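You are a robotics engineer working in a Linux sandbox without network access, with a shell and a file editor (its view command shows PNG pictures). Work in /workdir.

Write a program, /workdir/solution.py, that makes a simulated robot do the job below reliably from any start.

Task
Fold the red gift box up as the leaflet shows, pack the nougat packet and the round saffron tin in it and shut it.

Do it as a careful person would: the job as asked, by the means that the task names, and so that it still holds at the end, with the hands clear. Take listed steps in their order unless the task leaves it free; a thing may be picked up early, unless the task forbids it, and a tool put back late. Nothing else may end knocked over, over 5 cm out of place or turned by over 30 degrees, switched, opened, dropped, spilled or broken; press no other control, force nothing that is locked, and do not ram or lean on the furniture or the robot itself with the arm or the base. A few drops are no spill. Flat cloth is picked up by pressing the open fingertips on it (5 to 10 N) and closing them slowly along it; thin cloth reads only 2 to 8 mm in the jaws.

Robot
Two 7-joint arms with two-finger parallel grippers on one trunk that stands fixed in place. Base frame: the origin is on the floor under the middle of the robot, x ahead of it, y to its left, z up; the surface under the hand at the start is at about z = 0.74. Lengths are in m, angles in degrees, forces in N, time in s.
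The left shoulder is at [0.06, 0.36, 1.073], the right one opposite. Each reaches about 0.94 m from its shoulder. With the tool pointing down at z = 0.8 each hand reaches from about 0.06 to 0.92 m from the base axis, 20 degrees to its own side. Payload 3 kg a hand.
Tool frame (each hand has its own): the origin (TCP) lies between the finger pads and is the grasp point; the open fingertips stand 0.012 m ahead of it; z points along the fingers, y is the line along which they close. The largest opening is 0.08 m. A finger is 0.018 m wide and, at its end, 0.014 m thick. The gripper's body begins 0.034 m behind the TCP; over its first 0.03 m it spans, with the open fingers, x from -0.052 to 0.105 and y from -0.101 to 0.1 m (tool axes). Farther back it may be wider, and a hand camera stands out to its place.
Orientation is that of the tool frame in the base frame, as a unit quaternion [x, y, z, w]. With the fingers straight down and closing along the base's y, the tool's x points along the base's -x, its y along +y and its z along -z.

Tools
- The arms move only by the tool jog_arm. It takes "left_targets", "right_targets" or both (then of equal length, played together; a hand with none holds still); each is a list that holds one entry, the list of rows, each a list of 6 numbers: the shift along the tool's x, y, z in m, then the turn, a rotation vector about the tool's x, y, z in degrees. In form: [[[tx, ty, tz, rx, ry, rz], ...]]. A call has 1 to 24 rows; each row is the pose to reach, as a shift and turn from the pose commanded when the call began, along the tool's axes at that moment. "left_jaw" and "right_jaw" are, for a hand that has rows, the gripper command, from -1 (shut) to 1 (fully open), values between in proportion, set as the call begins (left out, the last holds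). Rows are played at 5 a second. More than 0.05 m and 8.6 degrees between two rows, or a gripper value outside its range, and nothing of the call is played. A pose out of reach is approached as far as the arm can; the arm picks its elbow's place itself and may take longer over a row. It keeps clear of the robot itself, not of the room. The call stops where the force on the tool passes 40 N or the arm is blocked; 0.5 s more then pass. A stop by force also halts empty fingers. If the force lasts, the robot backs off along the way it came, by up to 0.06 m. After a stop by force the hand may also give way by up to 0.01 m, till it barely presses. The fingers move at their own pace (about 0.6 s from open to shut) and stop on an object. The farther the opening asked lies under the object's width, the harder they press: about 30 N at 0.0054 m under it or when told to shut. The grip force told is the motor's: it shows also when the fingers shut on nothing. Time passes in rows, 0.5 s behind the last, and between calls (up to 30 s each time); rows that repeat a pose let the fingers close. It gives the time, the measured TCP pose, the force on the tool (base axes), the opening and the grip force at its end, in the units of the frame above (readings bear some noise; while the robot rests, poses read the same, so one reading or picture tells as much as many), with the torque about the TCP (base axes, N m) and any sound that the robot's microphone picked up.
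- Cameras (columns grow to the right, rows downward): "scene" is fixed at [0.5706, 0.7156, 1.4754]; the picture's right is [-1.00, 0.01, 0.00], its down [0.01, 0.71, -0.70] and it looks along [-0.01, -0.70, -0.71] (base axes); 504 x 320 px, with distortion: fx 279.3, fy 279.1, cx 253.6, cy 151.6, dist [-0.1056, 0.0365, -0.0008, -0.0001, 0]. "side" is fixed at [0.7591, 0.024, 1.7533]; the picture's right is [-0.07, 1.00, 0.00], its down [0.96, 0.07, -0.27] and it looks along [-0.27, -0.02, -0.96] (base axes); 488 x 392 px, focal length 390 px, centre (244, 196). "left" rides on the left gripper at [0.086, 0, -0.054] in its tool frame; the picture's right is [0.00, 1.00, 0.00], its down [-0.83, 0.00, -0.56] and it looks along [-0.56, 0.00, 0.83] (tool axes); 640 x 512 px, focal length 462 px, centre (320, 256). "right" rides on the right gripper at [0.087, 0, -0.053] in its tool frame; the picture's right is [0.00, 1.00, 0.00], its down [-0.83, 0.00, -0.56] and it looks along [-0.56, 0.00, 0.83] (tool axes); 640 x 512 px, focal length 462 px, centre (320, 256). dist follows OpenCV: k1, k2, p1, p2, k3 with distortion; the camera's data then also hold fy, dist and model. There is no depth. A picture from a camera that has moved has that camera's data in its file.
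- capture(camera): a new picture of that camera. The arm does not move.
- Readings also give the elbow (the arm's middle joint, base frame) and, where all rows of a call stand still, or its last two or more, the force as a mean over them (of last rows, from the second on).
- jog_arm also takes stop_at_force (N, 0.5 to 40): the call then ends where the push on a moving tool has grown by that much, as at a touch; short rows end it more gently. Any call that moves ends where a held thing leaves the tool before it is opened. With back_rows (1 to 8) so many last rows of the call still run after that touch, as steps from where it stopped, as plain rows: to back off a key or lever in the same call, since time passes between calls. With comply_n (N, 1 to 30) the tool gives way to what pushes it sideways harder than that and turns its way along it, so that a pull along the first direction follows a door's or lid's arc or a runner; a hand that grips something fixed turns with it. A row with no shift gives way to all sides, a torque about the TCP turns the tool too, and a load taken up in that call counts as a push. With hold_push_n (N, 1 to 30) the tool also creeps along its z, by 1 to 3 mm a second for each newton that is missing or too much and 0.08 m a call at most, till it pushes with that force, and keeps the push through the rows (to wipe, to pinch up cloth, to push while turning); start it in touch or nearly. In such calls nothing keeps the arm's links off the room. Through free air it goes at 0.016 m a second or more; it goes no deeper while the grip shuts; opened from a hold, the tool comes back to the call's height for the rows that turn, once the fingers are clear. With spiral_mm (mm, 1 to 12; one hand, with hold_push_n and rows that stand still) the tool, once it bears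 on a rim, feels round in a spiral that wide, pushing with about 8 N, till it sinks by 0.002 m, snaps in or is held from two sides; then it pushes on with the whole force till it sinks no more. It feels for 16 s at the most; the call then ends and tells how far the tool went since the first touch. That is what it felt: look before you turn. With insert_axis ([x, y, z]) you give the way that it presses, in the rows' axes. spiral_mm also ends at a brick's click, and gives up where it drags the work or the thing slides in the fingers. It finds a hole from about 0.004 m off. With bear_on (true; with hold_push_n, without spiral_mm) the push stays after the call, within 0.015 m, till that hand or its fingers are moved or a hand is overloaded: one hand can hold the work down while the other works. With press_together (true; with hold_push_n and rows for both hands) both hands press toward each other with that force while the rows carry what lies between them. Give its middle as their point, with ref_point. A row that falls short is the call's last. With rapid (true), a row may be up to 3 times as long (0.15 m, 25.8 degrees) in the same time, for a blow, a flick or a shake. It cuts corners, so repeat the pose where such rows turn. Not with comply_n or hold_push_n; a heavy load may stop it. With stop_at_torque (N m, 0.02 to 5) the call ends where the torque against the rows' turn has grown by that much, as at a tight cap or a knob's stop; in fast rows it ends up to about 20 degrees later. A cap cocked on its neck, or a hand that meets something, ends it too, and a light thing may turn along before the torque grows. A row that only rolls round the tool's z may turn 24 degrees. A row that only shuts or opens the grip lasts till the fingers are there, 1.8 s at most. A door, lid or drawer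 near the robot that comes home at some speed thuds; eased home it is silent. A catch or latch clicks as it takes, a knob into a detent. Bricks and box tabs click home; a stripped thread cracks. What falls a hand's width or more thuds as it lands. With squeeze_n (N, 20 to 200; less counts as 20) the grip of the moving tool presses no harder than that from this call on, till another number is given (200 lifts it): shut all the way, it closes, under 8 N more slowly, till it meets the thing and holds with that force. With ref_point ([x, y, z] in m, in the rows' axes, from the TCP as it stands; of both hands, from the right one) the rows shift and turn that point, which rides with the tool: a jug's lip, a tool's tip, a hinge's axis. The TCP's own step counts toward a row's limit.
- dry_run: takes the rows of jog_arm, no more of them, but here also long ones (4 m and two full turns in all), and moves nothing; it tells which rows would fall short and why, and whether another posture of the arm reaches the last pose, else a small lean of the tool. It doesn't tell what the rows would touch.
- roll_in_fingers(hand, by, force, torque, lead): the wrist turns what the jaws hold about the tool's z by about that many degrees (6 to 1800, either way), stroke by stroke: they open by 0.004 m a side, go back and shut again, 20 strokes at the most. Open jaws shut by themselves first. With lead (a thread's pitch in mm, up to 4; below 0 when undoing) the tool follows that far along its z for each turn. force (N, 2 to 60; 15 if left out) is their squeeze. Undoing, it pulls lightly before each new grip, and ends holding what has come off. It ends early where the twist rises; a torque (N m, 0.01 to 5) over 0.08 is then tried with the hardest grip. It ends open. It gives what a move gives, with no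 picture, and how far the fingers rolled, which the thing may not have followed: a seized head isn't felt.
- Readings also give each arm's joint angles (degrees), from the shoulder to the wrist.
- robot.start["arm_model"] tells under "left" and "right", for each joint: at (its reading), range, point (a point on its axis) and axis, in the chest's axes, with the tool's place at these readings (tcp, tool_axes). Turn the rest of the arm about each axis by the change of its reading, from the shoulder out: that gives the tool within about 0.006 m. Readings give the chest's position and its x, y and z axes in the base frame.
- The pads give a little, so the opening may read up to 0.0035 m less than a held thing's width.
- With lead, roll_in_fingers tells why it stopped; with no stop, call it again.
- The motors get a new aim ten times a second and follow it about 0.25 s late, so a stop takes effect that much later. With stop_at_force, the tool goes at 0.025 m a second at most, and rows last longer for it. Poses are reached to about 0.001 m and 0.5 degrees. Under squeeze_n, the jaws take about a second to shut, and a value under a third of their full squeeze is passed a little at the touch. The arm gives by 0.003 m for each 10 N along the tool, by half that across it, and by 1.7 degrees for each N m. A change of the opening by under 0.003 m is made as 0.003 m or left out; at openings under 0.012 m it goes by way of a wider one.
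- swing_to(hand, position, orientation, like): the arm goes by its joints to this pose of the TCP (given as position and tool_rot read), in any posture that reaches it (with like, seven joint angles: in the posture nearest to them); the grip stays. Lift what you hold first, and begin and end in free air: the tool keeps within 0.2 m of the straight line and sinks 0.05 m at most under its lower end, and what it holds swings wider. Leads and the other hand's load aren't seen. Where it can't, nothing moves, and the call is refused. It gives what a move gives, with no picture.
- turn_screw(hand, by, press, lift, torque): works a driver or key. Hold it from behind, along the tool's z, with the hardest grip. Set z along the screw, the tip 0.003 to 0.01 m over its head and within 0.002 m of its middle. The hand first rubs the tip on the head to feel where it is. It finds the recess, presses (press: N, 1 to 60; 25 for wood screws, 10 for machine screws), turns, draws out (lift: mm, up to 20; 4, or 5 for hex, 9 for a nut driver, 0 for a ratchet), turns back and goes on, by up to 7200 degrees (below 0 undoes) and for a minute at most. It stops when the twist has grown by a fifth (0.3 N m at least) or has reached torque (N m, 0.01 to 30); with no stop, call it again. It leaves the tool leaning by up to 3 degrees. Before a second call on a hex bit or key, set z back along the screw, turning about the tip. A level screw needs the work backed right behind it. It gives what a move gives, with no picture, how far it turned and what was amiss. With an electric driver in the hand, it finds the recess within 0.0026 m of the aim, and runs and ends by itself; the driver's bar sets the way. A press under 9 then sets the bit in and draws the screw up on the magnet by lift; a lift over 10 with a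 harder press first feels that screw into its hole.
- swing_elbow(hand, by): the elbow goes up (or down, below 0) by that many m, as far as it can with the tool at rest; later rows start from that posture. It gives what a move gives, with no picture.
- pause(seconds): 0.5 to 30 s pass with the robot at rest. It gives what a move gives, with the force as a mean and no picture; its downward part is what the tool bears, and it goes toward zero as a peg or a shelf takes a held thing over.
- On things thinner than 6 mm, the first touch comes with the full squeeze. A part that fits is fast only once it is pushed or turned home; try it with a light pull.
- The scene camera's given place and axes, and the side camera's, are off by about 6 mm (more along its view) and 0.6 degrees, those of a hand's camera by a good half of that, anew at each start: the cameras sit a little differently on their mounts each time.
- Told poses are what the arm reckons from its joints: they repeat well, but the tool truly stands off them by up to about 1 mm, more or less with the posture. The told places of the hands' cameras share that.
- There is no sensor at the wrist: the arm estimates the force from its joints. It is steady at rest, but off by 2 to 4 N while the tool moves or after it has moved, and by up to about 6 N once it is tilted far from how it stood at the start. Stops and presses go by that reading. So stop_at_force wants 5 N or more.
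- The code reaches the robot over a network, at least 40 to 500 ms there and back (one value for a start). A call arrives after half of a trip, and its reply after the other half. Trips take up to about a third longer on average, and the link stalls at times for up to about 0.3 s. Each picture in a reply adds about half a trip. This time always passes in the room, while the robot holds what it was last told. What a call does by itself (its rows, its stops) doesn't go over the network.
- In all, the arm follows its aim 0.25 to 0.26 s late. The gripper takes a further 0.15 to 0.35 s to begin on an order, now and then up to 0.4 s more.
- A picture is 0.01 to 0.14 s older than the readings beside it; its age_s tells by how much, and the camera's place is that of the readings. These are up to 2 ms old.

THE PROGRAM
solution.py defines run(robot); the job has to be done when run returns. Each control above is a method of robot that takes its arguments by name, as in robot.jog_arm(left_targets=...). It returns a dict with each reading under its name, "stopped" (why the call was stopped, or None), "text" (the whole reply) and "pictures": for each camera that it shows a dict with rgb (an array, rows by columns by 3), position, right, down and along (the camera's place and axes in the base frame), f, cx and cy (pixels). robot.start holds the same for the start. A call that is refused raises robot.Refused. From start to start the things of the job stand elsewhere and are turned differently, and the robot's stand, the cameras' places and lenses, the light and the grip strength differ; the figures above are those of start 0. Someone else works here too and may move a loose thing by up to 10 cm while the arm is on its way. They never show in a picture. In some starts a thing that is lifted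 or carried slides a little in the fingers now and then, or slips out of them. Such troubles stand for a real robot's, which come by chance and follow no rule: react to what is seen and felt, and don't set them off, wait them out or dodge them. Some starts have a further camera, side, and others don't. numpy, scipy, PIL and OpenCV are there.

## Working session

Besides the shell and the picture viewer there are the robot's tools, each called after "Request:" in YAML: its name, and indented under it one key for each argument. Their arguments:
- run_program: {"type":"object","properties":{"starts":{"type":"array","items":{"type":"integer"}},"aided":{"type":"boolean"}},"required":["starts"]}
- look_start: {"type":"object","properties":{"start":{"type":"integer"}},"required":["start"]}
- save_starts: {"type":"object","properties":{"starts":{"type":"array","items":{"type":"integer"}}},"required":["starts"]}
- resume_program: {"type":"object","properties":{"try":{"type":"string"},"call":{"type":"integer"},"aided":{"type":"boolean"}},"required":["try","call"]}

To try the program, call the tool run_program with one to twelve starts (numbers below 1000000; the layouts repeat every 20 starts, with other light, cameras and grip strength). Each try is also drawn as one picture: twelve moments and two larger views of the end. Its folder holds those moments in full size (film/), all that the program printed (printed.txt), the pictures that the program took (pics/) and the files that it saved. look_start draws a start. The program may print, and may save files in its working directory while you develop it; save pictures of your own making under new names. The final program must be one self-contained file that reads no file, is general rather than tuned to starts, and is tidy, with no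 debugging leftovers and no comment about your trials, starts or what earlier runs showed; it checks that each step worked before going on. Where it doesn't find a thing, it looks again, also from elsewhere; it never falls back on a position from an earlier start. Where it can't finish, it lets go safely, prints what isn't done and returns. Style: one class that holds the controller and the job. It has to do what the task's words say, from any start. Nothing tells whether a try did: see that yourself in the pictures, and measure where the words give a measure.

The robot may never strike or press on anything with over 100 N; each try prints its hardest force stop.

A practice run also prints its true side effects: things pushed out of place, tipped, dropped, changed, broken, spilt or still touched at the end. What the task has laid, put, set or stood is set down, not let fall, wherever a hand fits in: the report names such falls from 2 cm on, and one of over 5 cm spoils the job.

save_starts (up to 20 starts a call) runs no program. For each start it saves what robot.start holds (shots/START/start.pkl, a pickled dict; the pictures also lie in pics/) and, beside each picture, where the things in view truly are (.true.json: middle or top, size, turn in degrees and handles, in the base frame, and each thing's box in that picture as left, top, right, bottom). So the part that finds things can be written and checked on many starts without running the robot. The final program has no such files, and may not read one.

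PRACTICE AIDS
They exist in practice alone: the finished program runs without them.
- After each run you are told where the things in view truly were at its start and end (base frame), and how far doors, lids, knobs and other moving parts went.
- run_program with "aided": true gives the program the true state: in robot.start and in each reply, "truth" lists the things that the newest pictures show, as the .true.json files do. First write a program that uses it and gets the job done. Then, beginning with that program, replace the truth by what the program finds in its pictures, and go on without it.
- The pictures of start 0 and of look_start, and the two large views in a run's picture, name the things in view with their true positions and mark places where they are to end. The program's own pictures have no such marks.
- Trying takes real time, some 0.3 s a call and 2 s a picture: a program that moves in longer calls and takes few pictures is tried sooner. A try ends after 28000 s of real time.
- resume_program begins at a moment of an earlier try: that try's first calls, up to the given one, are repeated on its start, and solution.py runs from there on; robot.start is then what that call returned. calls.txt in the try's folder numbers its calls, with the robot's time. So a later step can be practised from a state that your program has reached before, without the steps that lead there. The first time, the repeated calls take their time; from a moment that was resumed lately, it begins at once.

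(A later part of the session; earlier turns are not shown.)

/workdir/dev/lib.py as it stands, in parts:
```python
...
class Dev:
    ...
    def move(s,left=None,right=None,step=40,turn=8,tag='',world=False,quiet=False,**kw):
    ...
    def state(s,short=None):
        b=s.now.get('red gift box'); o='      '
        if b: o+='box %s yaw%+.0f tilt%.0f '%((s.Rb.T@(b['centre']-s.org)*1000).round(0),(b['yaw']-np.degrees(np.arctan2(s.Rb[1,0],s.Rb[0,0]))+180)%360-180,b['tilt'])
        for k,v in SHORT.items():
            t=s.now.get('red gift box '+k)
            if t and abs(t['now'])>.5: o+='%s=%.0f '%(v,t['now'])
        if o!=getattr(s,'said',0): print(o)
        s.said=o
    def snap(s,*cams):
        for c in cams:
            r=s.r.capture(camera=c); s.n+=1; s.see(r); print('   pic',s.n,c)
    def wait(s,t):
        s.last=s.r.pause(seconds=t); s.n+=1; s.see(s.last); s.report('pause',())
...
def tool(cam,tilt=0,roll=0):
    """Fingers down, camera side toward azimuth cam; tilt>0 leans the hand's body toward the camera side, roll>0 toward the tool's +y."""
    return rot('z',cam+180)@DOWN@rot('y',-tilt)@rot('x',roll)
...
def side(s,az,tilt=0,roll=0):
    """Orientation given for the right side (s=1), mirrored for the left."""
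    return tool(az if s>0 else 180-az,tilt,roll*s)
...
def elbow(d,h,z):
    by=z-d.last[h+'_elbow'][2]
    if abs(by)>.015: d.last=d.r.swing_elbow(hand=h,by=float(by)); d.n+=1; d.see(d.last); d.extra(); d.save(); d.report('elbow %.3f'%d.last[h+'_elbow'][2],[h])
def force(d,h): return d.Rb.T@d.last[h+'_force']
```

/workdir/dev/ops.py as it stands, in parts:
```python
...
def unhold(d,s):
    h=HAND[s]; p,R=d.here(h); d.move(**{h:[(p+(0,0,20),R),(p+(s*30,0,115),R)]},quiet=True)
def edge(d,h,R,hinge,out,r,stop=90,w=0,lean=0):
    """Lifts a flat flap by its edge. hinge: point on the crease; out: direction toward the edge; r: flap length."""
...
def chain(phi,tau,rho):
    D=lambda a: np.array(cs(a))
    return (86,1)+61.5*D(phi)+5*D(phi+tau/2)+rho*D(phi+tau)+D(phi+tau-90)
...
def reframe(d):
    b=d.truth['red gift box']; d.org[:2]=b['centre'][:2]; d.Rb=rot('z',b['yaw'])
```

```bash
cd /workdir; cat dev/vis.py dev/geom.py dev/show.py dev/out.sh; cat dev/fake.py; cat tmp/dry.py; ls runs | tail -8
```

```text
import cv2,json,numpy as np
def load(path):
    c=json.load(open(path[:-4]+'.json')); c['rgb']=cv2.imread(path)[:,:,::-1].copy(); return c
def project(c,P):
    d=np.asarray(P,float)-np.array(c['position'])
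    x=d@np.array(c['right']);y=d@np.array(c['down']);z=d@np.array(c['along'])
    x=x/z;y=y/z
    if 'dist' in c:
        k1,k2,p1,p2,k3=c['dist']; r2=x*x+y*y; k=1+k1*r2+k2*r2*r2+k3*r2**3
        x,y=x*k+2*p1*x*y+p2*(r2+2*x*x),y*k+p1*(r2+2*y*y)+2*p2*x*y
    return np.stack([c['cx']+c['f']*x,c['cy']+c.get('fy',c['f'])*y],-1)
def ortho(c,cx,cy,yaw,z,xr,yr,res):
    xs=np.arange(xr[0],xr[1],res); ys=np.arange(yr[1],yr[0],-res)
    X,Y=np.meshgrid(xs,ys); co,si=np.cos(np.radians(yaw)),np.sin(np.radians(yaw))
    P=np.stack([cx+co*X-si*Y,cy+si*X+co*Y,np.full_like(X,z)],-1)
    uv=project(c,P).astype(np.float32)-0.5
    return cv2.remap(c['rgb'],uv[...,0],uv[...,1],cv2.INTER_CUBIC)
import numpy as np
HALF=[(0,-116),(83,-115),(109,-113),(133,-99),(133,-57),(148,-56),(210,-50),(212.5,-39),(212.5,39),(210,50),(148,56),(133,57),(133,99),(109,113),(83,116),(105,130),(122,148),(130,165),(130,201),(77,220),(72.5,228),(72.5,261),(66,275),(52,281),(0,281)]
OUT=np.array(HALF+[(-x,y) for x,y in HALF[::-1]],float)
def R2(a): a=np.radians(a); return np.array([[np.cos(a),-np.sin(a)],[np.sin(a),np.cos(a)]])
import sys,cv2,glob,numpy as np
run=sorted(glob.glob('/workdir/runs/*'))[-1] if sys.argv[1]=='last' else glob.glob('/workdir/runs/%03d_*'%int(sys.argv[1]))[0]
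fs=[]
if len(sys.argv)>2:
    for a in sys.argv[2:]: fs+=sorted(glob.glob(run+'/pics/%03d_*.png'%int(a))) if a.isdigit() else sorted(glob.glob(run+'/'+a))
else: fs=[f for f in sorted(glob.glob(run+'/pics/*.png')) if '/000_' not in f]
ims=[]
for f in fs:
    im=cv2.imread(f)
    if 'left' in f or 'right' in f: im=im[::-1,::-1].copy()
    k=min(640/im.shape[1],512/im.shape[0]); im=cv2.resize(im,None,fx=k,fy=k,interpolation=cv2.INTER_CUBIC)
    o=np.zeros((512,640,3),np.uint8); o[:im.shape[0],:im.shape[1]]=im[:512,:640]
    cv2.putText(o,f.split('/')[-1][:-4],(5,20),0,.7,(0,255,255),2); ims.append(o)
c=min(len(ims),2 if len(ims)in(2,4) else 3)
while len(ims)%c: ims.append(np.zeros((512,640,3),np.uint8))
g=np.vstack([np.hstack(ims[i:i+c]) for i in range(0,len(ims),c)])
if len(ims)>4: g=cv2.resize(g,None,fx=.75,fy=.75,interpolation=cv2.INTER_AREA)
cv2.imwrite('/workdir/tmp/a.png',g)
#!/bin/bash
cat $(ls -d /workdir/runs/* | tail -1)/printed.txt
import numpy as np
from dev.kin import *
def capsules(h,q):
    p,T,J,P,A=fk(h,q); z=T[:,2]; w=P[4]; f=A[4]*np.sign(A[4]@(w-P[3])); b=A[5]*(-1 if h=='left' else 1)
    C=[(P[0],P[2],.07),(P[3]-.05*A[3],P[3]+.05*A[3],.065),(w-.38*f,w-.24*f,.06),(w-.24*f+.03*b,w-.1*f+.08*b,.04),(w-.1*f+.08*b,w+.08*b,.052),(w,p-.207*z,.058),(p-.245*z,p-.12*z,.05),
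       (p-.07*z-.07*T[:,1],p-.07*z+.07*T[:,1],.04),(p-.07*z,p-.06*z+.09*T[:,0],.028)]
    return np.array([np.r_[a+(b-a)*t,r] for a,b,r in C for t in np.linspace(0,1,5)])
def gap(ql,qr):
    a,b=capsules('left',ql),capsules('right',qr)
    return (np.linalg.norm(a[:,None,:3]-b[None,:,:3],axis=2)-a[:,None,3]-b[None,:,3]).min()
class Fake:
    """Kinematics only: tells the worst conditioning, joint margin and arm gap of each call."""
    def __init__(s,box=(.47,.28,-65)):
        s.q={h:np.array(M[h]['at']) for h in M}; s.c={h:fk(h,s.q[h])[:2] for h in M}; s.w={h:.08 for h in M}; s.t=0; s.box=box; s.start=s.reply(); s.worst=[]
    def reply(s):
        r=dict(stopped=None,text='',t=s.t,truth=[dict(name='red gift box',centre=np.array([*s.box[:2],.741]),yaw=s.box[2],tilt=0)])
        for h in M: r.update({h+'_moment':np.zeros(3),h+'_position':s.c[h][0]+(0,0,s.pen(h)),h+'_tool_rot':Rot.from_matrix(s.c[h][1]).as_quat(),h+'_force':np.array([0,0,2000*s.pen(h)]),h+'_grip_width':s.w[h],h+'_elbow':fk(h,s.q[h])[3][3],h+'_joint angles':s.q[h].round(1).tolist()})
        return r
    def pen(s,h):
        p,R=s.c[h]; w=s.w[h]; return max(0,.74-min((p+R@(x,y,.012))[2] for x in(-.0105,.0105) for y in(-w/2-.014,w/2+.014)))
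    def jog_arm(s,**k):
        hs=[h for h in M if h+'_targets' in k]; c0=dict(s.c); sg=1;mg=999;gp=9;zl=9;q6=999;q4=0;q4m=999
        for i in range(len(k[hs[0]+'_targets'][0])):
            for h in hs:
                r=np.array(k[h+'_targets'][0][i]); s.c[h]=(c0[h][0]+c0[h][1]@r[:3],c0[h][1]@Rot.from_rotvec(r[3:],degrees=True).as_matrix())
                q=follow(h,s.q[h],[s.c[h]])[-1]
                if np.isnan(q[0]): print('!!! unreachable',h,s.c[h][0],file=__import__('sys').stderr); raise SystemExit
                s.q[h]=q; sg=min(sg,sigma(h,q)); mg=min(mg,margin(h,q)); q6=min(q6,q[5]); q4=max(q4,q[3]); q4m=min(q4m,q[3]); c=capsules(h,q)[:30]; zl=min(zl,(c[:,2]-c[:,3]).min())
            gp=min(gp,gap(s.q['left'],s.q['right'])); s.t+=.2
        for h in hs:
            if h+'_jaw' in k: s.w[h]=(k[h+'_jaw']+1)*.04
        s.t+=.7; s.worst.append((sg,mg,gp,zl,q6,-q4,q4m)); return s.reply()
    def swing_to(s,hand,position,orientation,like):
        s.c[hand]=(np.array(position),Rot.from_quat(orientation).as_matrix()); s.q[hand]=follow(hand,np.array(like,float),[s.c[hand]])[-1]; s.t+=4; return s.reply()
    def swing_elbow(s,hand,by):
        z=lambda q: fk(hand,q)[3][3][2]; q=s.q[hand]; z1=z(q)+by; sg=1 if (z(swivel(hand,q,3))-z(q))*by>0 else -1
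        for _ in range(60):
            q2=swivel(hand,q,3*sg)
            if abs(z(q2)-z1)>=abs(z(q)-z1) or margin(hand,q2)<2: break
            q=q2
        s.q[hand]=q; s.t+=2; return s.reply()
    def capture(s,camera): return {}
    def pause(s,seconds): return s.reply()
    def tell(s,tag):
        w=np.array(s.worst).min(0); s.worst=[]
        print('%-14s t%.0f sigma %.3f margin %.0f gap %.0f low %.0f q6 %.0f q4 %.0f..%.0f'%(tag,s.t,w[0],w[1],w[2]*1000,(w[3]-.74)*1000,w[4],w[6],-w[5]),*[np.round(s.q[h]).astype(int) for h in M],*[fk(h,s.q[h])[3][3].round(2).tolist() for h in M],file=__import__('sys').stderr)
import sys,io,contextlib,copy; sys.path.insert(0,'.')
from dev.ops import *; from dev.fake import *
Dev.save=lambda s:None
for st in eval(sys.argv[1]):
  print(st,file=sys.stderr)
  with contextlib.redirect_stdout(io.StringIO()):
   try:
    f=Fake(st); d=Dev(f); swing(d,'left',at((-30,-60,100),tool(180)),[95,-59,-95,149,-77,61,-15]); swing(d,'right',at((200,0,100),tool(0)),[22,53,22,94,-9,30,-62]); hold(d,1)
    for n,op in(('LFe',lambda d:frontear(d,-1)),('LBe',lambda d:backear(d,-1)),('swap',lambda d:(unhold(d,1),hold(d,-1))),('RFe',lambda d:frontear(d,1)),('RBe',lambda d:backear(d,1)),('swap',lambda d:(unhold(d,-1),hold(d,1))),('up',upright),('Lside',lambda d:sidewall(d,-1))):
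        if n[0]!='R': elbow(d,'left',1.21)
        op(d); d.r.tell(n)
   except SystemExit as e: print(e,file=sys.stderr)
047_start13
048_start13
049_start13
050_start13
051_start13
052_start13
053_start13
054_start13
```

```bash
cd /workdir; cat runs/054_start13/printed.txt | tail -40; ls runs/054_start13 runs/054_start13/film runs/054_start13/pics; python3 dev/show.py 54; ls pics start0/pics tmp
```

```text
edge z0 0.3 f0 -1.4  65:0.0 64:1.0 63:1.4 62:3.5
#11 335s first | l p[-238   -3   46] e[-2.1  0.4  0.6] F[-4  1  1] w39.4
      box [0. 1. 1.] yaw+0 tilt0 LFe=96 RFe=100 LBe=88 RBe=85 Lt=14 Li=17 Lw=1 Rw=4 
#12 338s off | l p[-254   -3   14] e[0.4 0.3 0.2] F[0 0 0] w40.0
      box [0. 1. 1.] yaw+0 tilt0 F=81 LFe=96 RFe=100 LBe=88 RBe=85 Li=4 Rw=4 
#13 340s bite | l p[-247   -2   14] e[-0.8  0.5 -0. ] F[-2  0  0] w39.7
#14 342s lifted | l p[-196   -3   69] e[-0.3 -0.1  0.5] F[ 1  0 -1] w40.0
      box [0. 1. 1.] yaw+0 tilt0 LFe=96 RFe=100 LBe=88 RBe=85 Lt=13 Li=69 Lw=1 Rw=4 
#15 344s curl 20 70 | l p[-182   -3   87] e[-0.5  0.   0.2] F[ 0  1 -1] w40.0
      box [0. 1. 3.] yaw+0 tilt1 LFe=96 RFe=100 LBe=88 RBe=85 Lo=12 Lt=11 Li=70 Ro=2 Lw=1 Rw=4 
#16 346s curl 40 62 | l p[-160   -3  105] e[-0.   0.2 -0.2] F[-1 -1  0] w40.0
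      box [ 0.  1. 10.] yaw+0 tilt6 LFe=96 RFe=100 LBe=88 RBe=85 Lo=14 Lt=11 Li=84 Ro=6 Lw=1 Rw=4 
#17 348s curl 60 58 | l p[-129   -2  115] e[-0.2  0.7  0. ] F[0 1 0] w40.0
      box [0. 1. 1.] yaw+0 tilt0 LFe=96 RFe=100 LBe=88 RBe=84 Lt=-1 Li=54 Lw=1 Rw=4 
#18 349s curl 75 60 | l p[-101   -3  113] e[-0.2  0.4  0.3] F[0 0 1] w40.0
      box [0. 1. 1.] yaw+0 tilt0 lid=7 LFe=96 RFe=100 LBe=88 RBe=84 Lt=-1 Li=50 Lw=1 
#19 351s curl 88 68 | l p[-76  -2  99] e[-0.5  0.9 -0.1] F[-2  1  0] w40.0
      box [0. 1. 1.] yaw+0 tilt0 F=81 B=86 lid=7 LFe=96 RFe=100 LBe=88 RBe=84 Lw=1 
#20 352s curl 90 90 | l p[-68  -2  79] e[-0.1  0.6  0.1] F[-1  1  0] w40.0
#21 354s z55 | l p[-67  -2  67] e[0.6 0.5 0.4] F[-1  1 -1] w40.0
#22 355s z45 | l p[-68  -3  57] e[0.4 0.5 0.5] F[-1  1 -1] w40.0
      box [0. 1. 1.] yaw+0 tilt0 F=81 B=86 LFe=96 RFe=100 LBe=88 RBe=84 Lt=-1 Lw=1 
#23 356s z33 | l p[-67  -3  45] e[ 0.5  0.2 -0.3] F[-1  1 -1] w40.0
#24 358s z20 | l p[-68  -3  32] e[ 0.  -0.   0.4] F[ 0  0 -1] w40.0
      box [0. 1. 1.] yaw+0 tilt0 F=81 B=86 LFe=96 RFe=100 LBe=88 RBe=84 Lt=-1 Li=50 
   pic 25 scene
#26 360s w32 | l p[-72  -3  32] e[0.  0.1 0.4] F[0 0 0] w31.9
#27 362s w24 | l p[-76  -2  32] e[0.2 0.5 0.5] F[ 1  0 -1] w24.1
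#28 363s w16 | l p[-80  -3  32] e[ 0.1 -0.1 -0.4] F[ 0  1 -1] w15.9
#29 365s w12 | l p[-82  -3  32] e[-0.2  0.3  0.1] F[ 1  1 -1] w11.9
#30 367s w9 | l p[-84  -3  32] e[-0.1  0.1 -0.3] F[ 0  1 -1] w9.9
      box [0. 1. 1.] yaw+0 tilt0 F=81 B=86 LFe=94 RFe=100 LBe=88 RBe=84 Lt=-1 Li=50 
#31 369s w6 | l p[-86  -2  32] e[-0.6  0.5 -0.1] F[-1  1 -2] w10.1
      box [0. 1. 1.] yaw+0 tilt0 F=81 B=86 LFe=91 RFe=100 LBe=88 RBe=84 Lt=-1 Li=50 
#32 371s open | l p[-84  -3  32] e[-0.1  0.4  0.5] F[-2  1 -1] w23.8
      box [0. 1. 1.] yaw+0 tilt0 F=81 B=86 LFe=90 RFe=100 LBe=88 RBe=84 Lt=-1 Li=50 
#33 373s up | l p[-85  -3 123] e[-0.8  0.   0.7] F[-1  2  0] w23.8
      box [0. 1. 1.] yaw+0 tilt0 lid=7 LFe=90 RFe=100 LBe=88 RBe=84 Li=50 Lw=1 
   pic 34 scene
   pic 35 side
runs/054_start13:
calls.txt
film
film.png
pics
printed.txt
solution.py

runs/054_start13/film:
00_81s.png
01_93s.png
02_112s.png
03_126s.png
04_147s.png
05_176s.png
06_201s.png
07_245s.png
08_277s.png
09_312s.png
10_359s.png
11_374s.png

runs/054_start13/pics:
145_side.json
145_side.png
171_scene.json
171_scene.png
180_scene.json
180_scene.png
181_side.json
181_side.png
pics:

start0/pics:
000_left.json
000_left.png
000_right.json
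000_right.png
000_scene.json
000_scene.png
000_side.json
000_side.png

tmp:
a.png
all_left.png
all_right.png
all_scene.png
all_side.png
b.png
chain.py
dry.py
dry2.py
k1.py
map.py
q1.py
st
tab.py
```

View /workdir/tmp/a.png

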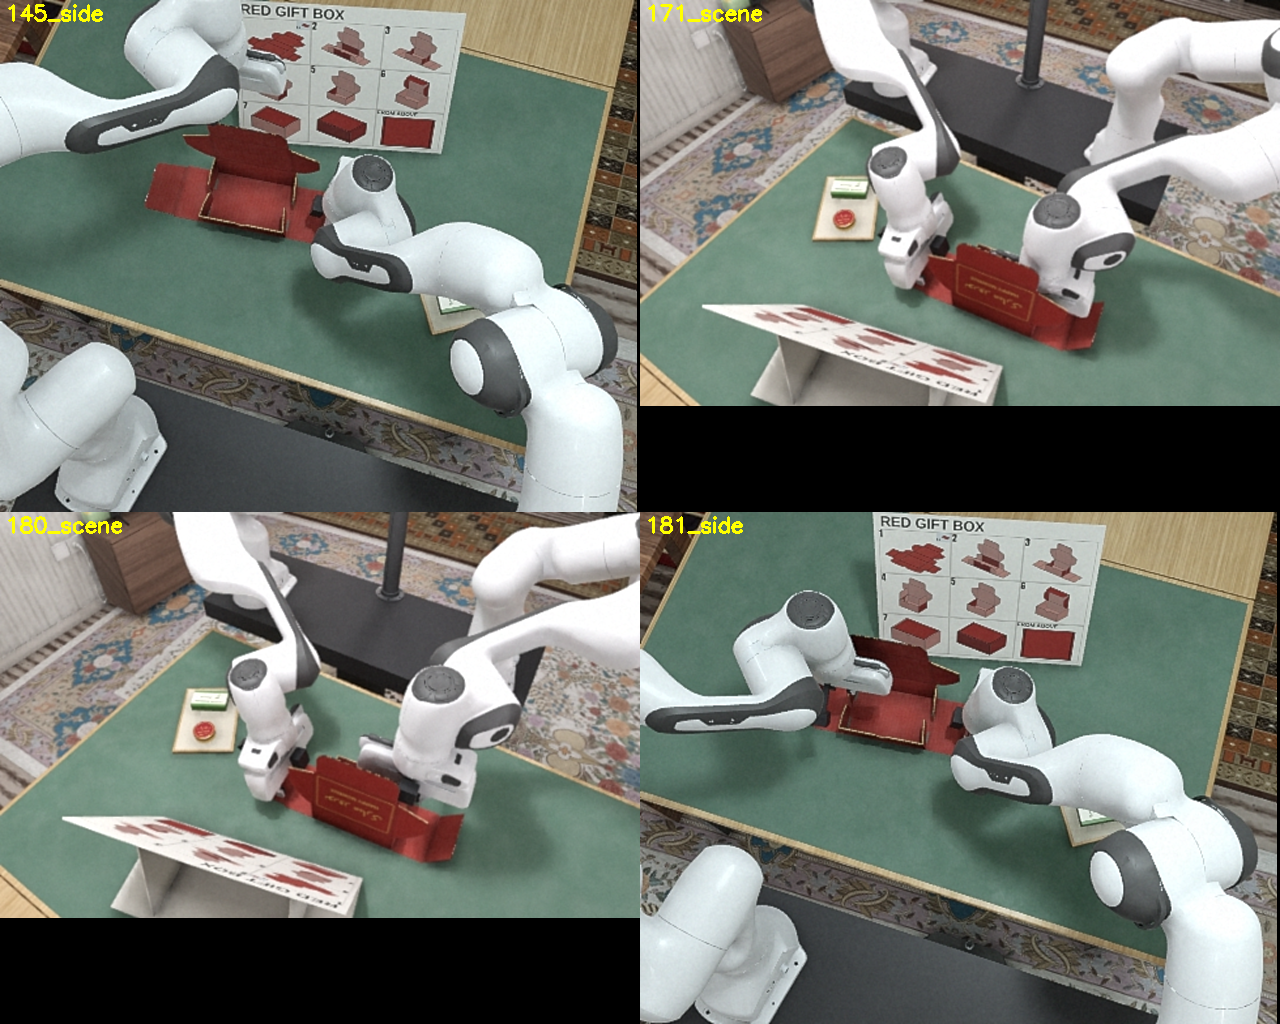

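```bash
cd /workdir; cat >> dev/ops.py <<'EOF'

def pinch(d,s,x=45,lean=22):
    """The hand on side s takes the front wall between its fingers."""
    h=HAND[s]; R=side(s,0,lean); G=lambda y,z: at((s*x,y,z),R,(0,0,0))
    d.move(**{h:[at((s*120,-64,130),R),G(-64,100),G(-63,50)],h+'_jaw':-.1},quiet=True)
    d.move(**{h:[G(-57,50)]},step=3,quiet=True)
    d.move(**{h:[G(-57,50)]*4,h+'_jaw':-1},squeeze_n=20,quiet=True)
    d.move(**{h:[G(-57,48)]},step=1,tag='pinched')
def curl(d,s,y=-3):
    h=HAND[s]; w=40; R=tool(-90)
    C=lambda X,z: at((s*X,y,z),R,(0,s*(14+w/2),12))
    for way in(((5,78),(20,70)),((30,66),(40,62)),((50,60),(60,58)),((75,60),),((88,68),),((90,80),(90,90))):
        d.move(**{h:[C(*chain(f,t,45)) for f,t in way]},step=12,tag='curl %d %d'%way[-1])
EOF
cat > solution.py <<'EOF'
import sys; sys.path.insert(0,'/workdir')
from dev.ops import *
def run(robot):
    d=Dev(robot); d.snap('side'); reframe(d); d.showq=True
    unhold(d,1); pinch(d,1); d.showq=False
    s=-1; h='left'; w=40; R=tool(-90); y=-20
    C=lambda X,z: at((s*X,y,z),R,(0,s*(14+w/2),12))
    d.move(**{h:[C(220,260),C(220,60)],h+'_jaw':w/40-1},quiet=True); elbow(d,h,1.21)
    edge(d,h,R,(s*150,y),(s,0,0),60.5,80,w)
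    curl(d,-1)
    d.snap('scene','side')
EOF
```

```text
(no output)
```

Request:
resume_program:
  try: "053_start13"
  call: 104
  aided: true

```text
start 13: the program ran to its end; ended at 365 s after 28 calls; force stops 0; side effects: gift box front is still touched; gift box left inner is still touched; picture: runs/055_start13/film.png
truly, at the start (base frame, m): red gift box middle [0.472, 0.203, 0.741], turned -7.0 degrees; nougat packet middle [0.494, -0.176, 0.759], turned 118.0 degrees; red gift box inside top [0.473, 0.207, 0.742], turned -7.0 degrees; round saffron tin middle [0.576, -0.125, 0.758], turned 130.0 degrees; gift board middle [0.532, -0.152, 0.744], turned 122.0 degrees; red gift box back wall middle [0.483, 0.29, 0.741], turned to -0.0 degrees (shut 90.0, open 0.0); red gift box lid middle [0.494, 0.375, 0.741], turned to 0.0 degrees (shut 90.0, open 0.0); red gift box right back ear middle [0.59, 0.274, 0.741], turned to 0.0 degrees (shut 90.0, open 0.0); red gift box left back ear middle [0.376, 0.302, 0.741], turned to 0.0 degrees (shut 90.0, open 0.0); red gift box right lid wing middle [0.595, 0.363, 0.741], turned to 0.0 degrees (shut 90.0, open 0.0); red gift box right outer wall middle [0.588, 0.188, 0.741], turned to -0.0 degrees (shut 90.0, open 0.0); red gift box left lid wing middle [0.395, 0.389, 0.741], turned to 0.0 degrees (shut 90.0, open 0.0); red gift box right front ear middle [0.568, 0.105, 0.741], turned to -0.0 degrees (shut 90.0, open 0.0); red gift box left outer wall middle [0.356, 0.218, 0.741], turned to -0.0 degrees (shut 90.0, open 0.0); red gift box right wall top middle [0.621, 0.184, 0.741], turned to 0.0 degrees (shut 90.0, open 0.0); red gift box tuck flap middle [0.505, 0.457, 0.741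], turned to -0.0 degrees (shut 90.0, open 0.0)
truly, at the end (base frame, m): red gift box middle [0.561, 0.274, 0.741], turned -84.0 degrees; nougat packet middle [0.494, -0.176, 0.759], turned 118.0 degrees; round saffron tin middle [0.576, -0.125, 0.758], turned 130.0 degrees; red gift box left inner wall middle [0.555, 0.333, 0.806], turned to 84.8 degrees (shut 90.0, open 0.0); red gift box left wall top middle [0.552, 0.364, 0.805], turned to 12.1 degrees (shut 90.0, open 0.0); red gift box right front ear middle [0.538, 0.192, 0.77], turned to 100.1 degrees (shut 90.0, open 0.0); red gift box front wall middle [0.505, 0.269, 0.772], turned to 89.9 degrees (shut 90.0, open 0.0); red gift box left outer wall middle [0.552, 0.362, 0.772], turned to 85.8 degrees (shut 90.0, open 0.0); red gift box left back ear middle [0.589, 0.362, 0.774], turned to 88.6 degrees (shut 90.0, open 0.0); red gift box left lid wing middle [0.62, 0.382, 0.858], turned to 1.3 degrees (shut 90.0, open 0.0); red gift box right back ear middle [0.606, 0.193, 0.774], turned to 84.6 degrees (shut 90.0, open 0.0); red gift box right outer wall middle [0.573, 0.158, 0.741], turned to 0.0 degrees (shut 90.0, open 0.0); red gift box back wall middle [0.622, 0.281, 0.772], turned to 80.6 degrees (shut 90.0, open 0.0); red gift box lid middle [0.63, 0.281, 0.857], turned to 6.0 degrees (shut 90.0, open 0.0); red gift box right wall top middle [0.576, 0.125, 0.741], turned to -0.4 degrees (shut 90.0, open 0.0); red gift box right lid wing middle [0.639, 0.181, 0.858], turned to 3.9 degrees (shut 90.0, open 0.0)
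truly, parts that move: red gift box back wall turns from 90 (shut) to 0 (open) degrees: -0 at the start, -0 to 85.6 on the way, 80.6 at the end; red gift box lid turns from 90 (shut) to 0 (open) degrees: 0 at the start, 0 to 6.9 on the way, 6 at the end; red gift box right back ear turns from 90 (shut) to 0 (open) degrees: 0 at the start, 0 to 84.8 on the way, 84.6 at the end; red gift box left back ear turns from 90 (shut) to 0 (open) degrees: 0 at the start, 0 to 88.7 on the way, 88.6 at the end; red gift box right lid wing turns from 90 (shut) to 0 (open) degrees: 0 at the start, 0 to 4 on the way, 3.9 at the end; red gift box right outer wall turns from 90 (shut) to 0 (open) degrees: -0 at the start, -0 to 0.1 on the way, 0 at the end; red gift box left lid wing turns from 90 (shut) to 0 (open) degrees: 0 at the start, 0 to 1.3 on the way, 1.3 at the end; red gift box right front ear turns from 90 (shut) to 0 (open) degrees: -0 at the start, -0 to 100.2 on the way, 100.1 at the end
state restored
   pic 1 side
#6 324s pinched | r p[ 45 -57  50] e[0.4 0.4 2.2] F[2 0 2] w2.0 q27 54 27 92 -10 24 -46
      box [ 1. -0.  1.] yaw+0 tilt0 F=90 B=81 lid=6 LFe=96 RFe=100 LBe=88 RBe=85 Rw=4 
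#8 329s elbow 1.212 | l p[-255  -20   72] e[-1.  -0.3 -0.1] F[ 0  1 -1] w40.0
      box [ 1. -0.  1.] yaw+0 tilt0 F=90 B=81 lid=6 LFe=96 RFe=100 RBe=85 Rw=4 
edge z0 0.4 f0 1.0  65:-0.4 64:-0.3 63:1.3 62:2.7 61:3.6
#17 346s first | l p[-237  -19   46] e[-2.7  0.5  0.8] F[-6  1  2] w39.1
      box [2. 1. 1.] yaw+0 tilt0 F=90 B=81 lid=6 LFe=96 RFe=100 RBe=85 Lt=14 Li=17 Rw=4 
#18 348s off | l p[-254  -20   14] e[-0.8  0.3  0.2] F[1 1 1] w40.0
      box [ 1. -0.  1.] yaw+0 tilt0 F=90 B=81 lid=6 LFe=96 RFe=100 RBe=85 Li=4 Rw=4 
#19 350s bite | l p[-248  -20   14] e[-2.3  0.2 -0.1] F[-3  2  0] w39.4
#20 353s lifted | l p[-197  -20   68] e[-0.7  0.1  0.3] F[1 2 1] w40.0
      box [1. 1. 1.] yaw+0 tilt0 F=90 B=81 LFe=96 RFe=100 LBe=88 RBe=85 Lt=13 Li=67 Lw=1 
#21 355s curl 20 70 | l p[-183   -3   83] e[-0.9  0.1 -0.6] F[0 2 0] w40.0
      box [1. 1. 1.] yaw+0 tilt0 F=90 B=81 LFe=96 RFe=100 LBe=88 RBe=85 Lo=18 Lt=11 Li=62 Lw=1 
#22 356s curl 40 62 | l p[-161   -3  101] e[-0.8  0.4 -0.4] F[-2  1 -2] w40.0
      box [1. 1. 1.] yaw+0 tilt0 F=90 B=81 LFe=96 RFe=100 LBe=88 RBe=85 Lo=37 Lt=10 Li=58 Lw=1 
#23 358s curl 60 58 | l p[-132   -3  111] e[-1.3  0.2 -0.2] F[-1  2 -1] w40.0
      box [ 1. -0.  1.] yaw+0 tilt0 F=90 B=81 LFe=96 RFe=100 LBe=88 RBe=85 Lo=55 Lt=9 Li=57 Lw=1 
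#24 360s curl 75 60 | l p[-104   -3  110] e[-0.2 -0.2  0. ] F[0 1 2] w40.0
      box [ 1. -0.  1.] yaw+0 tilt0 F=90 B=81 lid=6 LFe=96 RFe=100 LBe=88 RBe=85 Lo=70 Lt=10 Li=59 Lw=1 
#25 362s curl 88 68 | l p[-80  -3  98] e[-0.9 -0.3  0.1] F[0 0 2] w40.0
      box [ 1. -0.  1.] yaw+0 tilt0 F=90 B=81 lid=6 LFe=96 RFe=100 LBe=88 RBe=85 Lo=83 Lt=11 Li=66 Lw=1 
#26 363s curl 90 90 | l p[-73  -3  79] e[-1.1 -0.  -0. ] F[-2  2  1] w40.0
      box [ 1. -0.  1.] yaw+0 tilt0 F=90 B=81 lid=6 LFe=96 RFe=100 LBe=89 RBe=85 Lo=86 Lt=12 Li=85 Lw=1 
   pic 27 scene
   pic 28 side
```

```bash
cd /workdir; tail -4 runs/055_start13/calls.txt | cut -c1-200; cat >> dev/ops.py <<'EOF'
def tuckwall(d,s,y=-3):
    h=HAND[s]; R=tool(-90)
    for a in(10,25,40,55,68,78,84,88,90):
        X=81-44*cs(a)[0]; z=max(65-46*cs(a)[1],19); w=88.5-X
        d.move(**{h:[at((s*(88.5-w/2),y,z),R)]*2,h+'_jaw':w/40-1},step=8,squeeze_n=20,tag='a%d'%a)
        if a in(40,78): d.snap('scene')
    d.move(**{h:[at((s*84,y,19),R)]*4,h+'_jaw':-1},tag='shut')
    d.move(**{h:[at((s*84,y,19),R)]*4,h+'_jaw':-.4},tag='open')
    d.move(**{h:[at((s*84,y,110),R)]},tag='up')
EOF
cat > solution.py <<'EOF'
import sys; sys.path.insert(0,'/workdir')
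from dev.ops import *
def run(robot):
    d=Dev(robot); d.snap('side'); tuckwall(d,-1)
    d.snap('scene','side','left')
EOF
```

```text
129 361.6 s jog_arm
130 363.2 s jog_arm
131 363.6 s capture
132 364.3 s capture
```

Request:
resume_program:
  try: "055_start13"
  call: 130
  aided: true

```text
start 13: the program ran to its end; ended at 389 s after 18 calls; force stops 0; side effects: gift box front is still touched; picture: runs/056_start13/film.png
truly, at the start (base frame, m): red gift box middle [0.472, 0.203, 0.741], turned -7.0 degrees; nougat packet middle [0.494, -0.176, 0.759], turned 118.0 degrees; red gift box inside top [0.473, 0.207, 0.742], turned -7.0 degrees; round saffron tin middle [0.576, -0.125, 0.758], turned 130.0 degrees; gift board middle [0.532, -0.152, 0.744], turned 122.0 degrees; red gift box back wall middle [0.483, 0.29, 0.741], turned to -0.0 degrees (shut 90.0, open 0.0); red gift box lid middle [0.494, 0.375, 0.741], turned to 0.0 degrees (shut 90.0, open 0.0); red gift box right back ear middle [0.59, 0.274, 0.741], turned to 0.0 degrees (shut 90.0, open 0.0); red gift box left back ear middle [0.376, 0.302, 0.741], turned to 0.0 degrees (shut 90.0, open 0.0); red gift box right lid wing middle [0.595, 0.363, 0.741], turned to 0.0 degrees (shut 90.0, open 0.0); red gift box right outer wall middle [0.588, 0.188, 0.741], turned to -0.0 degrees (shut 90.0, open 0.0); red gift box left lid wing middle [0.395, 0.389, 0.741], turned to 0.0 degrees (shut 90.0, open 0.0); red gift box right front ear middle [0.568, 0.105, 0.741], turned to -0.0 degrees (shut 90.0, open 0.0); red gift box left outer wall middle [0.356, 0.218, 0.741], turned to -0.0 degrees (shut 90.0, open 0.0); red gift box right wall top middle [0.621, 0.184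, 0.741], turned to 0.0 degrees (shut 90.0, open 0.0); red gift box tuck flap middle [0.505, 0.457, 0.741], turned to -0.0 degrees (shut 90.0, open 0.0)
truly, at the end (base frame, m): red gift box middle [0.561, 0.275, 0.741], turned -84.0 degrees; nougat packet middle [0.494, -0.176, 0.759], turned 118.0 degrees; red gift box inside top [0.565, 0.275, 0.742], turned -84.0 degrees; round saffron tin middle [0.576, -0.125, 0.758], turned 130.0 degrees; red gift box right front ear middle [0.537, 0.193, 0.77], turned to 100.1 degrees (shut 90.0, open 0.0); red gift box front wall middle [0.505, 0.269, 0.772], turned to 90.0 degrees (shut 90.0, open 0.0); red gift box left inner wall middle [0.551, 0.372, 0.808], turned to 75.9 degrees (shut 90.0, open 0.0); red gift box left lid wing middle [0.616, 0.382, 0.858], turned to 1.3 degrees (shut 90.0, open 0.0); red gift box left wall top middle [0.548, 0.399, 0.792], turned to 26.5 degrees (shut 90.0, open 0.0); red gift box left front ear middle [0.521, 0.355, 0.77], turned to 90.0 degrees (shut 90.0, open 0.0); red gift box left back ear middle [0.587, 0.362, 0.774], turned to 87.8 degrees (shut 90.0, open 0.0); red gift box left outer wall middle [0.55, 0.38, 0.765], turned to 51.6 degrees (shut 90.0, open 0.0); red gift box right outer wall middle [0.572, 0.158, 0.741], turned to 0.1 degrees (shut 90.0, open 0.0); red gift box lid middle [0.627, 0.282, 0.857], turned to 5.9 degrees (shut 90.0, open 0.0); red gift box back wall middle [0.621, 0.281, 0.772], turned to 82.0 degrees (shut 90.0, open 0.0); red gift box right wall top middle [0.576, 0.125, 0.741], turned to -0.4 degrees (shut 90.0, open 0.0)
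truly, parts that move: red gift box back wall turns from 90 (shut) to 0 (open) degrees: -0 at the start, -0 to 85.6 on the way, 82 at the end; red gift box lid turns from 90 (shut) to 0 (open) degrees: 0 at the start, 0 to 6.9 on the way, 5.9 at the end; red gift box right back ear turns from 90 (shut) to 0 (open) degrees: 0 at the start, 0 to 84.8 on the way, 84.6 at the end; red gift box left back ear turns from 90 (shut) to 0 (open) degrees: 0 at the start, 0 to 90 on the way, 87.8 at the end; red gift box right lid wing turns from 90 (shut) to 0 (open) degrees: 0 at the start, 0 to 4 on the way, 3.9 at the end; red gift box right outer wall turns from 90 (shut) to 0 (open) degrees: -0 at the start, -0 to 0.1 on the way, 0.1 at the end; red gift box left lid wing turns from 90 (shut) to 0 (open) degrees: 0 at the start, 0 to 1.3 on the way, 1.3 at the end; red gift box right front ear turns from 90 (shut) to 0 (open) degrees: -0 at the start, -0 to 100.2 on the way, 100.1 at the end
state restored
   pic 1 side
#2 366s a10 | l p[-64  -3  69] e[-0.7 -0.3  0.1] F[ 0  0 -1] w51.0
      box [ 1. -0.  1.] yaw+0 tilt0 F=90 B=81 lid=6 RFe=100 LBe=90 RBe=85 Lo=90 Lt=12 Li=93 Lw=1 Rw=4 
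#3 367s a25 | l p[-66  -3  57] e[-1.  -0.2 -0.4] F[ 1 -1  1] w47.0
      box [ 1. -0.  1.] yaw+0 tilt0 F=90 B=81 lid=6 RFe=100 LBe=89 RBe=85 Lo=89 Lt=11 Li=109 Lw=1 Rw=4 
#4 369s a40 | l p[-68  -3  48] e[-0.2  0.2  0.4] F[ 3 -1  0] w41.2
      box [ 1. -0.  1.] yaw+0 tilt0 F=90 B=81 lid=6 RFe=100 LBe=89 RBe=85 Lo=89 Lt=11 Li=122 Lw=1 Rw=4 
   pic 5 scene
#6 371s a55 | l p[-73  -3  39] e[-0.7 -0.1  0.1] F[2 1 0] w32.8
      box [0. 0. 1.] yaw+0 tilt0 F=90 B=81 lid=6 RFe=100 LBe=90 RBe=85 Lo=90 Lt=12 Li=134 Lw=1 Rw=4 
#7 373s a68 | l p[-77  -3  35] e[-0.1  0.2  0.4] F[1 2 0] w24.1
      box [0. 0. 1.] yaw+0 tilt0 F=90 B=81 lid=6 RFe=100 LBe=90 RBe=85 Lo=90 Lt=27 Li=131 Lw=1 Rw=4 
#8 375s a78 | l p[-79  -3  33] e[1.1 0.1 1.1] F[5 1 5] w16.8
      box [-1.  0.  1.] yaw+0 tilt0 F=90 B=81 lid=6 RFe=100 LBe=90 RBe=85 Lo=90 Lt=36 Li=129 Lw=1 Rw=4 
   pic 9 scene
#10 377s a84 | l p[-81  -3  33] e[ 1.1 -0.3  1.7] F[ 5 -1  5] w12.2
      box [-1. -1.  1.] yaw+0 tilt0 F=90 B=82 lid=6 RFe=100 LBe=90 RBe=85 Lo=90 Lt=44 Li=127 Lw=1 Rw=4 
#11 379s a88 | l p[-83  -3  33] e[ 0.9 -0.3  1.6] F[ 5 -1  6] w8.7
      box [-1. -1.  1.] yaw+0 tilt0 F=90 B=82 lid=6 RFe=100 LBe=90 RBe=85 Lo=90 Lt=50 Li=126 Lw=1 Rw=4 
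#12 381s a90 | l p[-85  -3  33] e[ 0.2 -0.1  1.6] F[ 4 -1  6] w8.1
      box [-1. -1.  1.] yaw+0 tilt0 F=90 B=82 lid=6 RFe=100 LBe=90 RBe=85 Lo=90 Lt=53 Li=126 Lw=1 Rw=4 
#13 383s shut | l p[-84  -3  33] e[-0.5 -0.2  1.6] F[2 0 7] w6.1
      box [-1. -1.  1.] yaw+0 tilt0 F=90 B=82 lid=6 RFe=100 LBe=90 RBe=85 Lo=90 Lt=54 Li=126 Lw=1 Rw=4 
#14 385s open | l p[-85  -3  33] e[-0.6 -0.4  2. ] F[0 1 2] w24.1
      box [-1. -1.  1.] yaw+0 tilt0 F=90 B=82 lid=6 RFe=100 LBe=90 RBe=85 Lo=90 Lt=46 Li=122 Lw=1 Rw=4 
#15 387s up | l p[-85  -3 122] e[-1.3 -0.2 -0.4] F[ 1  1 -1] w24.1
      box [0. 0. 1.] yaw+0 tilt0 F=90 B=82 lid=6 RFe=100 LBe=88 RBe=85 Lo=52 Lt=26 Li=76 Lw=1 
   pic 16 scene
   pic 17 side
   pic 18 left
```

```bash
cd /workdir; cat > solution.py <<'EOF'
import sys; sys.path.insert(0,'/workdir')
from dev.ops import *
def run(robot):
    d=Dev(robot); d.snap('side'); s=-1; h='left'; R=tool(-90); y=-3
    for z in(18,17,16,15,14,13,12,11):
        d.move(**{h:[at((s*84,y,z),R)]*2},tag='z%d'%z)
        if force(d,h)[2]>22: break
    d.snap('left')
    d.move(**{h:[at((s*84,y,z),R)]*4,h+'_jaw':-1},tag='shut')
    d.move(**{h:[at((s*84,y,z),R)]*4,h+'_jaw':-.4},tag='open')
    d.move(**{h:[at((s*84,y,110),R)]},tag='up')
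    d.snap('scene','side','left')
EOF
```

```text
(no output)
```

Request:
resume_program:
  try: "056_start13"
  call: 142
  aided: true

```text
start 13: the program ran to its end; ended at 402 s after 16 calls; force stops 0; side effects: gift box front is still touched; picture: runs/057_start13/film.png
truly, at the start (base frame, m): red gift box middle [0.472, 0.203, 0.741], turned -7.0 degrees; nougat packet middle [0.494, -0.176, 0.759], turned 118.0 degrees; red gift box inside top [0.473, 0.207, 0.742], turned -7.0 degrees; round saffron tin middle [0.576, -0.125, 0.758], turned 130.0 degrees; gift board middle [0.532, -0.152, 0.744], turned 122.0 degrees; red gift box back wall middle [0.483, 0.29, 0.741], turned to -0.0 degrees (shut 90.0, open 0.0); red gift box lid middle [0.494, 0.375, 0.741], turned to 0.0 degrees (shut 90.0, open 0.0); red gift box right back ear middle [0.59, 0.274, 0.741], turned to 0.0 degrees (shut 90.0, open 0.0); red gift box left back ear middle [0.376, 0.302, 0.741], turned to 0.0 degrees (shut 90.0, open 0.0); red gift box right lid wing middle [0.595, 0.363, 0.741], turned to 0.0 degrees (shut 90.0, open 0.0); red gift box right outer wall middle [0.588, 0.188, 0.741], turned to -0.0 degrees (shut 90.0, open 0.0); red gift box left lid wing middle [0.395, 0.389, 0.741], turned to 0.0 degrees (shut 90.0, open 0.0); red gift box right front ear middle [0.568, 0.105, 0.741], turned to -0.0 degrees (shut 90.0, open 0.0); red gift box left outer wall middle [0.356, 0.218, 0.741], turned to -0.0 degrees (shut 90.0, open 0.0); red gift box right wall top middle [0.621, 0.184, 0.741], turned to 0.0 degrees (shut 90.0, open 0.0); red gift box tuck flap middle [0.505, 0.457, 0.741], turned to -0.0 degrees (shut 90.0, open 0.0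)
truly, at the end (base frame, m): red gift box middle [0.561, 0.275, 0.741], turned -84.0 degrees; nougat packet middle [0.494, -0.176, 0.759], turned 118.0 degrees; red gift box inside top [0.565, 0.275, 0.742], turned -84.0 degrees; round saffron tin middle [0.576, -0.125, 0.758], turned 130.0 degrees; red gift box right front ear middle [0.538, 0.193, 0.77], turned to 100.1 degrees (shut 90.0, open 0.0); red gift box front wall middle [0.505, 0.269, 0.772], turned to 89.9 degrees (shut 90.0, open 0.0); red gift box left inner wall middle [0.551, 0.37, 0.803], turned to 72.0 degrees (shut 90.0, open 0.0); red gift box left lid wing middle [0.614, 0.382, 0.859], turned to 1.3 degrees (shut 90.0, open 0.0); red gift box left wall top middle [0.548, 0.399, 0.792], turned to 39.1 degrees (shut 90.0, open 0.0); red gift box left front ear middle [0.521, 0.355, 0.77], turned to 89.5 degrees (shut 90.0, open 0.0); red gift box left back ear middle [0.587, 0.363, 0.773], turned to 86.6 degrees (shut 90.0, open 0.0); red gift box left outer wall middle [0.55, 0.38, 0.765], turned to 51.6 degrees (shut 90.0, open 0.0); red gift box right outer wall middle [0.573, 0.159, 0.741], turned to 0.1 degrees (shut 90.0, open 0.0); red gift box lid middle [0.625, 0.282, 0.857], turned to 5.9 degrees (shut 90.0, open 0.0); red gift box back wall middle [0.62, 0.281, 0.772], turned to 83.2 degrees (shut 90.0, open 0.0); red gift box right wall top middle [0.576, 0.125, 0.741], turned to -0.4 degrees (shut 90.0, open 0.0)
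truly, parts that move: red gift box back wall turns from 90 (shut) to 0 (open) degrees: -0 at the start, -0 to 83.3 on the way, 83.2 at the end; red gift box lid turns from 90 (shut) to 0 (open) degrees: 0 at the start, 0 to 6 on the way, 5.9 at the end; red gift box right back ear turns from 90 (shut) to 0 (open) degrees: 0 at the start, 0 to 0 on the way, 0 at the end; red gift box left back ear turns from 90 (shut) to 0 (open) degrees: 0 at the start, 0 to 90 on the way, 86.6 at the end; red gift box right lid wing turns from 90 (shut) to 0 (open) degrees: 0 at the start, 0 to 3.9 on the way, 3.9 at the end; red gift box right outer wall turns from 90 (shut) to 0 (open) degrees: -0 at the start, -0 to 0.1 on the way, 0.1 at the end; red gift box left lid wing turns from 90 (shut) to 0 (open) degrees: 0 at the start, 0 to 1.3 on the way, 1.3 at the end; red gift box right front ear turns from 90 (shut) to 0 (open) degrees: -0 at the start, -0 to 100.1 on the way, 100.1 at the end
state restored
   pic 1 side
#2 383s z18 | l p[-85  -3  32] e[-0.6  0.   2.5] F[ 4 -1  6] w8.1
      box [-1. -1.  1.] yaw+0 tilt0 F=90 B=82 lid=6 LFe=90 RFe=100 LBe=90 Lo=90 Lt=53 Li=125 Lw=1 Rw=4 
#3 384s z17 | l p[-85  -3  32] e[-0.6  0.1  3.4] F[ 4 -1  9] w8.1
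#4 386s z16 | l p[-85  -3  32] e[-0.6  0.1  4.3] F[ 3  0 11] w8.1
      box [-1. -1.  1.] yaw+0 tilt0 F=90 B=82 lid=6 LFe=90 RFe=100 LBe=90 Lo=90 Lt=54 Li=124 Lw=1 Rw=4 
#5 387s z15 | l p[-85  -3  32] e[-0.6  0.2  5. ] F[ 3  0 13] w8.1
      box [-1. -1.  1.] yaw+0 tilt0 F=90 B=82 lid=6 LFe=90 RFe=100 LBe=90 Lo=90 Lt=60 Li=119 Lw=1 Rw=4 
#6 388s z14 | l p[-84  -3  32] e[-0.5  0.2  5.7] F[ 3 -1 16] w8.1
      box [-1. -1.  1.] yaw+0 tilt0 F=90 B=82 lid=6 LFe=90 RFe=100 LBe=90 Lo=90 Lt=64 Li=114 Lw=1 Rw=4 
#7 390s z13 | l p[-84  -3  31] e[-0.3  0.2  6.4] F[ 3 -4 19] w8.1
      box [-1. -1.  1.] yaw+0 tilt0 F=90 B=83 lid=6 LFe=90 RFe=100 LBe=90 Lo=90 Lt=70 Li=109 Lw=1 Rw=4 
#8 391s z12 | l p[-84  -3  31] e[-0.4  0.1  6.9] F[ 2 -5 20] w8.1
      box [-1. -1.  1.] yaw+0 tilt0 F=90 B=83 lid=6 LFe=90 RFe=100 LBe=90 Lo=90 Lt=74 Li=105 Lw=1 Rw=4 
#9 392s z11 | l p[-84  -3  31] e[-0.4  0.2  7.8] F[ 2 -6 22] w8.1
   pic 10 left
#11 395s shut | l p[-85  -3  31] e[-0.7  0.1  7.8] F[ 0 -3 22] w6.4
      box [-1. -1.  1.] yaw+0 tilt0 F=90 B=83 lid=6 LFe=90 RFe=100 LBe=90 Lo=90 Li=102 Lw=1 Rw=4 
#12 398s open | l p[-85  -3  31] e[-0.6 -0.1  8.1] F[-1  0  2] w24.4
      box [-1. -1.  1.] yaw+0 tilt0 F=90 B=83 lid=6 LFe=90 RFe=100 LBe=90 Lo=90 Li=106 Lw=1 Rw=4 
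#13 400s up | l p[-85  -3 123] e[-1.5  0.   0.7] F[-1  1 -1] w24.4
      box [0. 0. 1.] yaw+0 tilt0 F=90 B=83 lid=6 LFe=90 RFe=100 LBe=87 Lo=52 Li=72 Lw=1 Rw=4 
   pic 14 scene
   pic 15 side
   pic 16 left
```

```bash
cd /workdir; python3 dev/show.py 57; ls runs/057_start13/pics
```

```text
190_side.json
190_side.png
199_left.json
199_left.png
203_scene.json
203_scene.png
204_side.json
204_side.png
205_left.json
205_left.png
```

View /workdir/tmp/a.png

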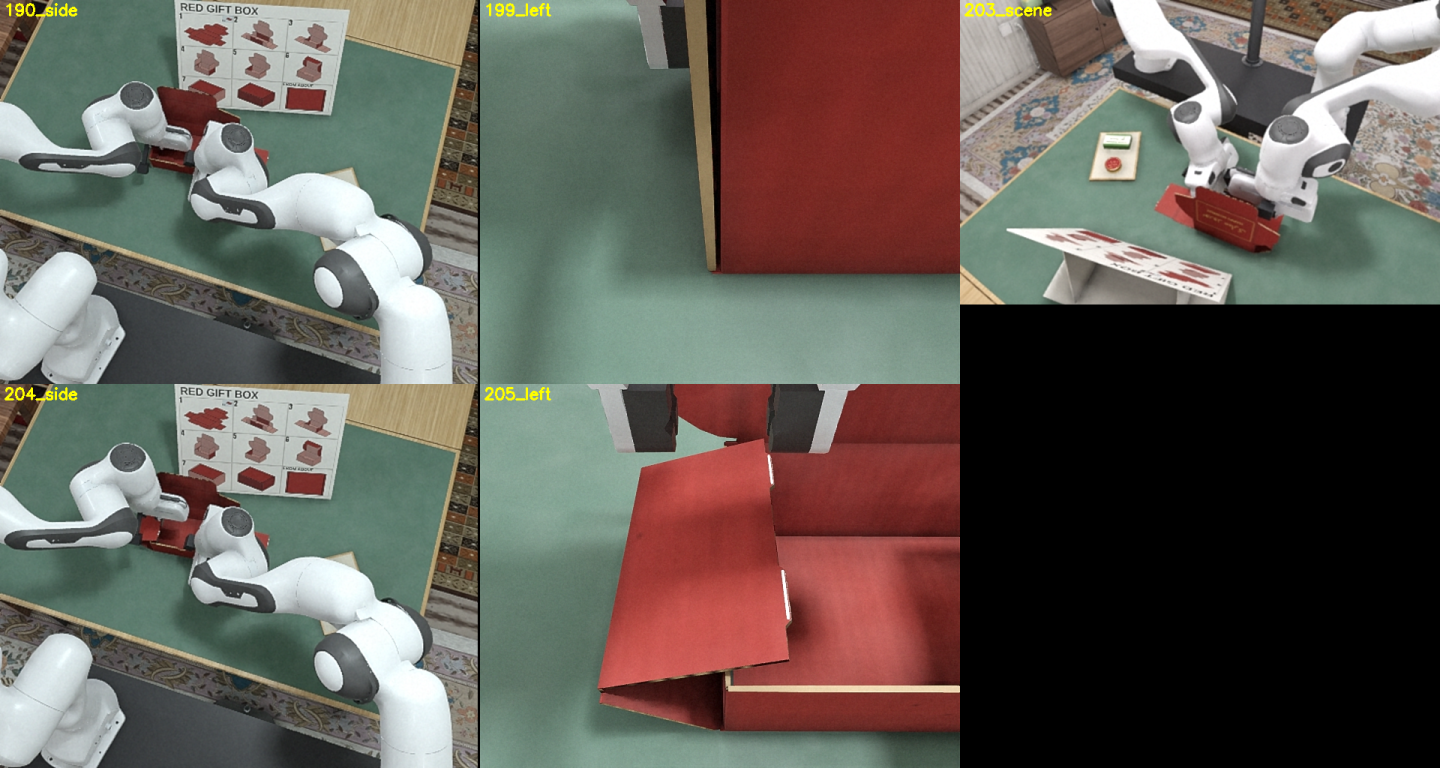

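```bash
cd /workdir; cat > solution.py <<'EOF'
import sys; sys.path.insert(0,'/workdir')
from dev.ops import *
def run(robot):
    d=Dev(robot); d.snap('side'); s=-1; h='left'; R=tool(-90); y=-3
    for z in(10,9,8,7,6,5):
        d.move(**{h:[at((s*84,y,z),R)]*2},tag='z%d'%z)
        if force(d,h)[2]>33: break
    d.wait(3); d.snap('side'); d.state()
    d.move(**{h:[at((s*84,y,z),R)]*4,h+'_jaw':-1},tag='shut')
    d.move(**{h:[at((s*84,y,z),R)]*4,h+'_jaw':-.4},tag='open')
    d.move(**{h:[at((s*84,y,110),R)]},tag='up')
    d.snap('left'); d.state()
EOF
```

```text
(no output)
```

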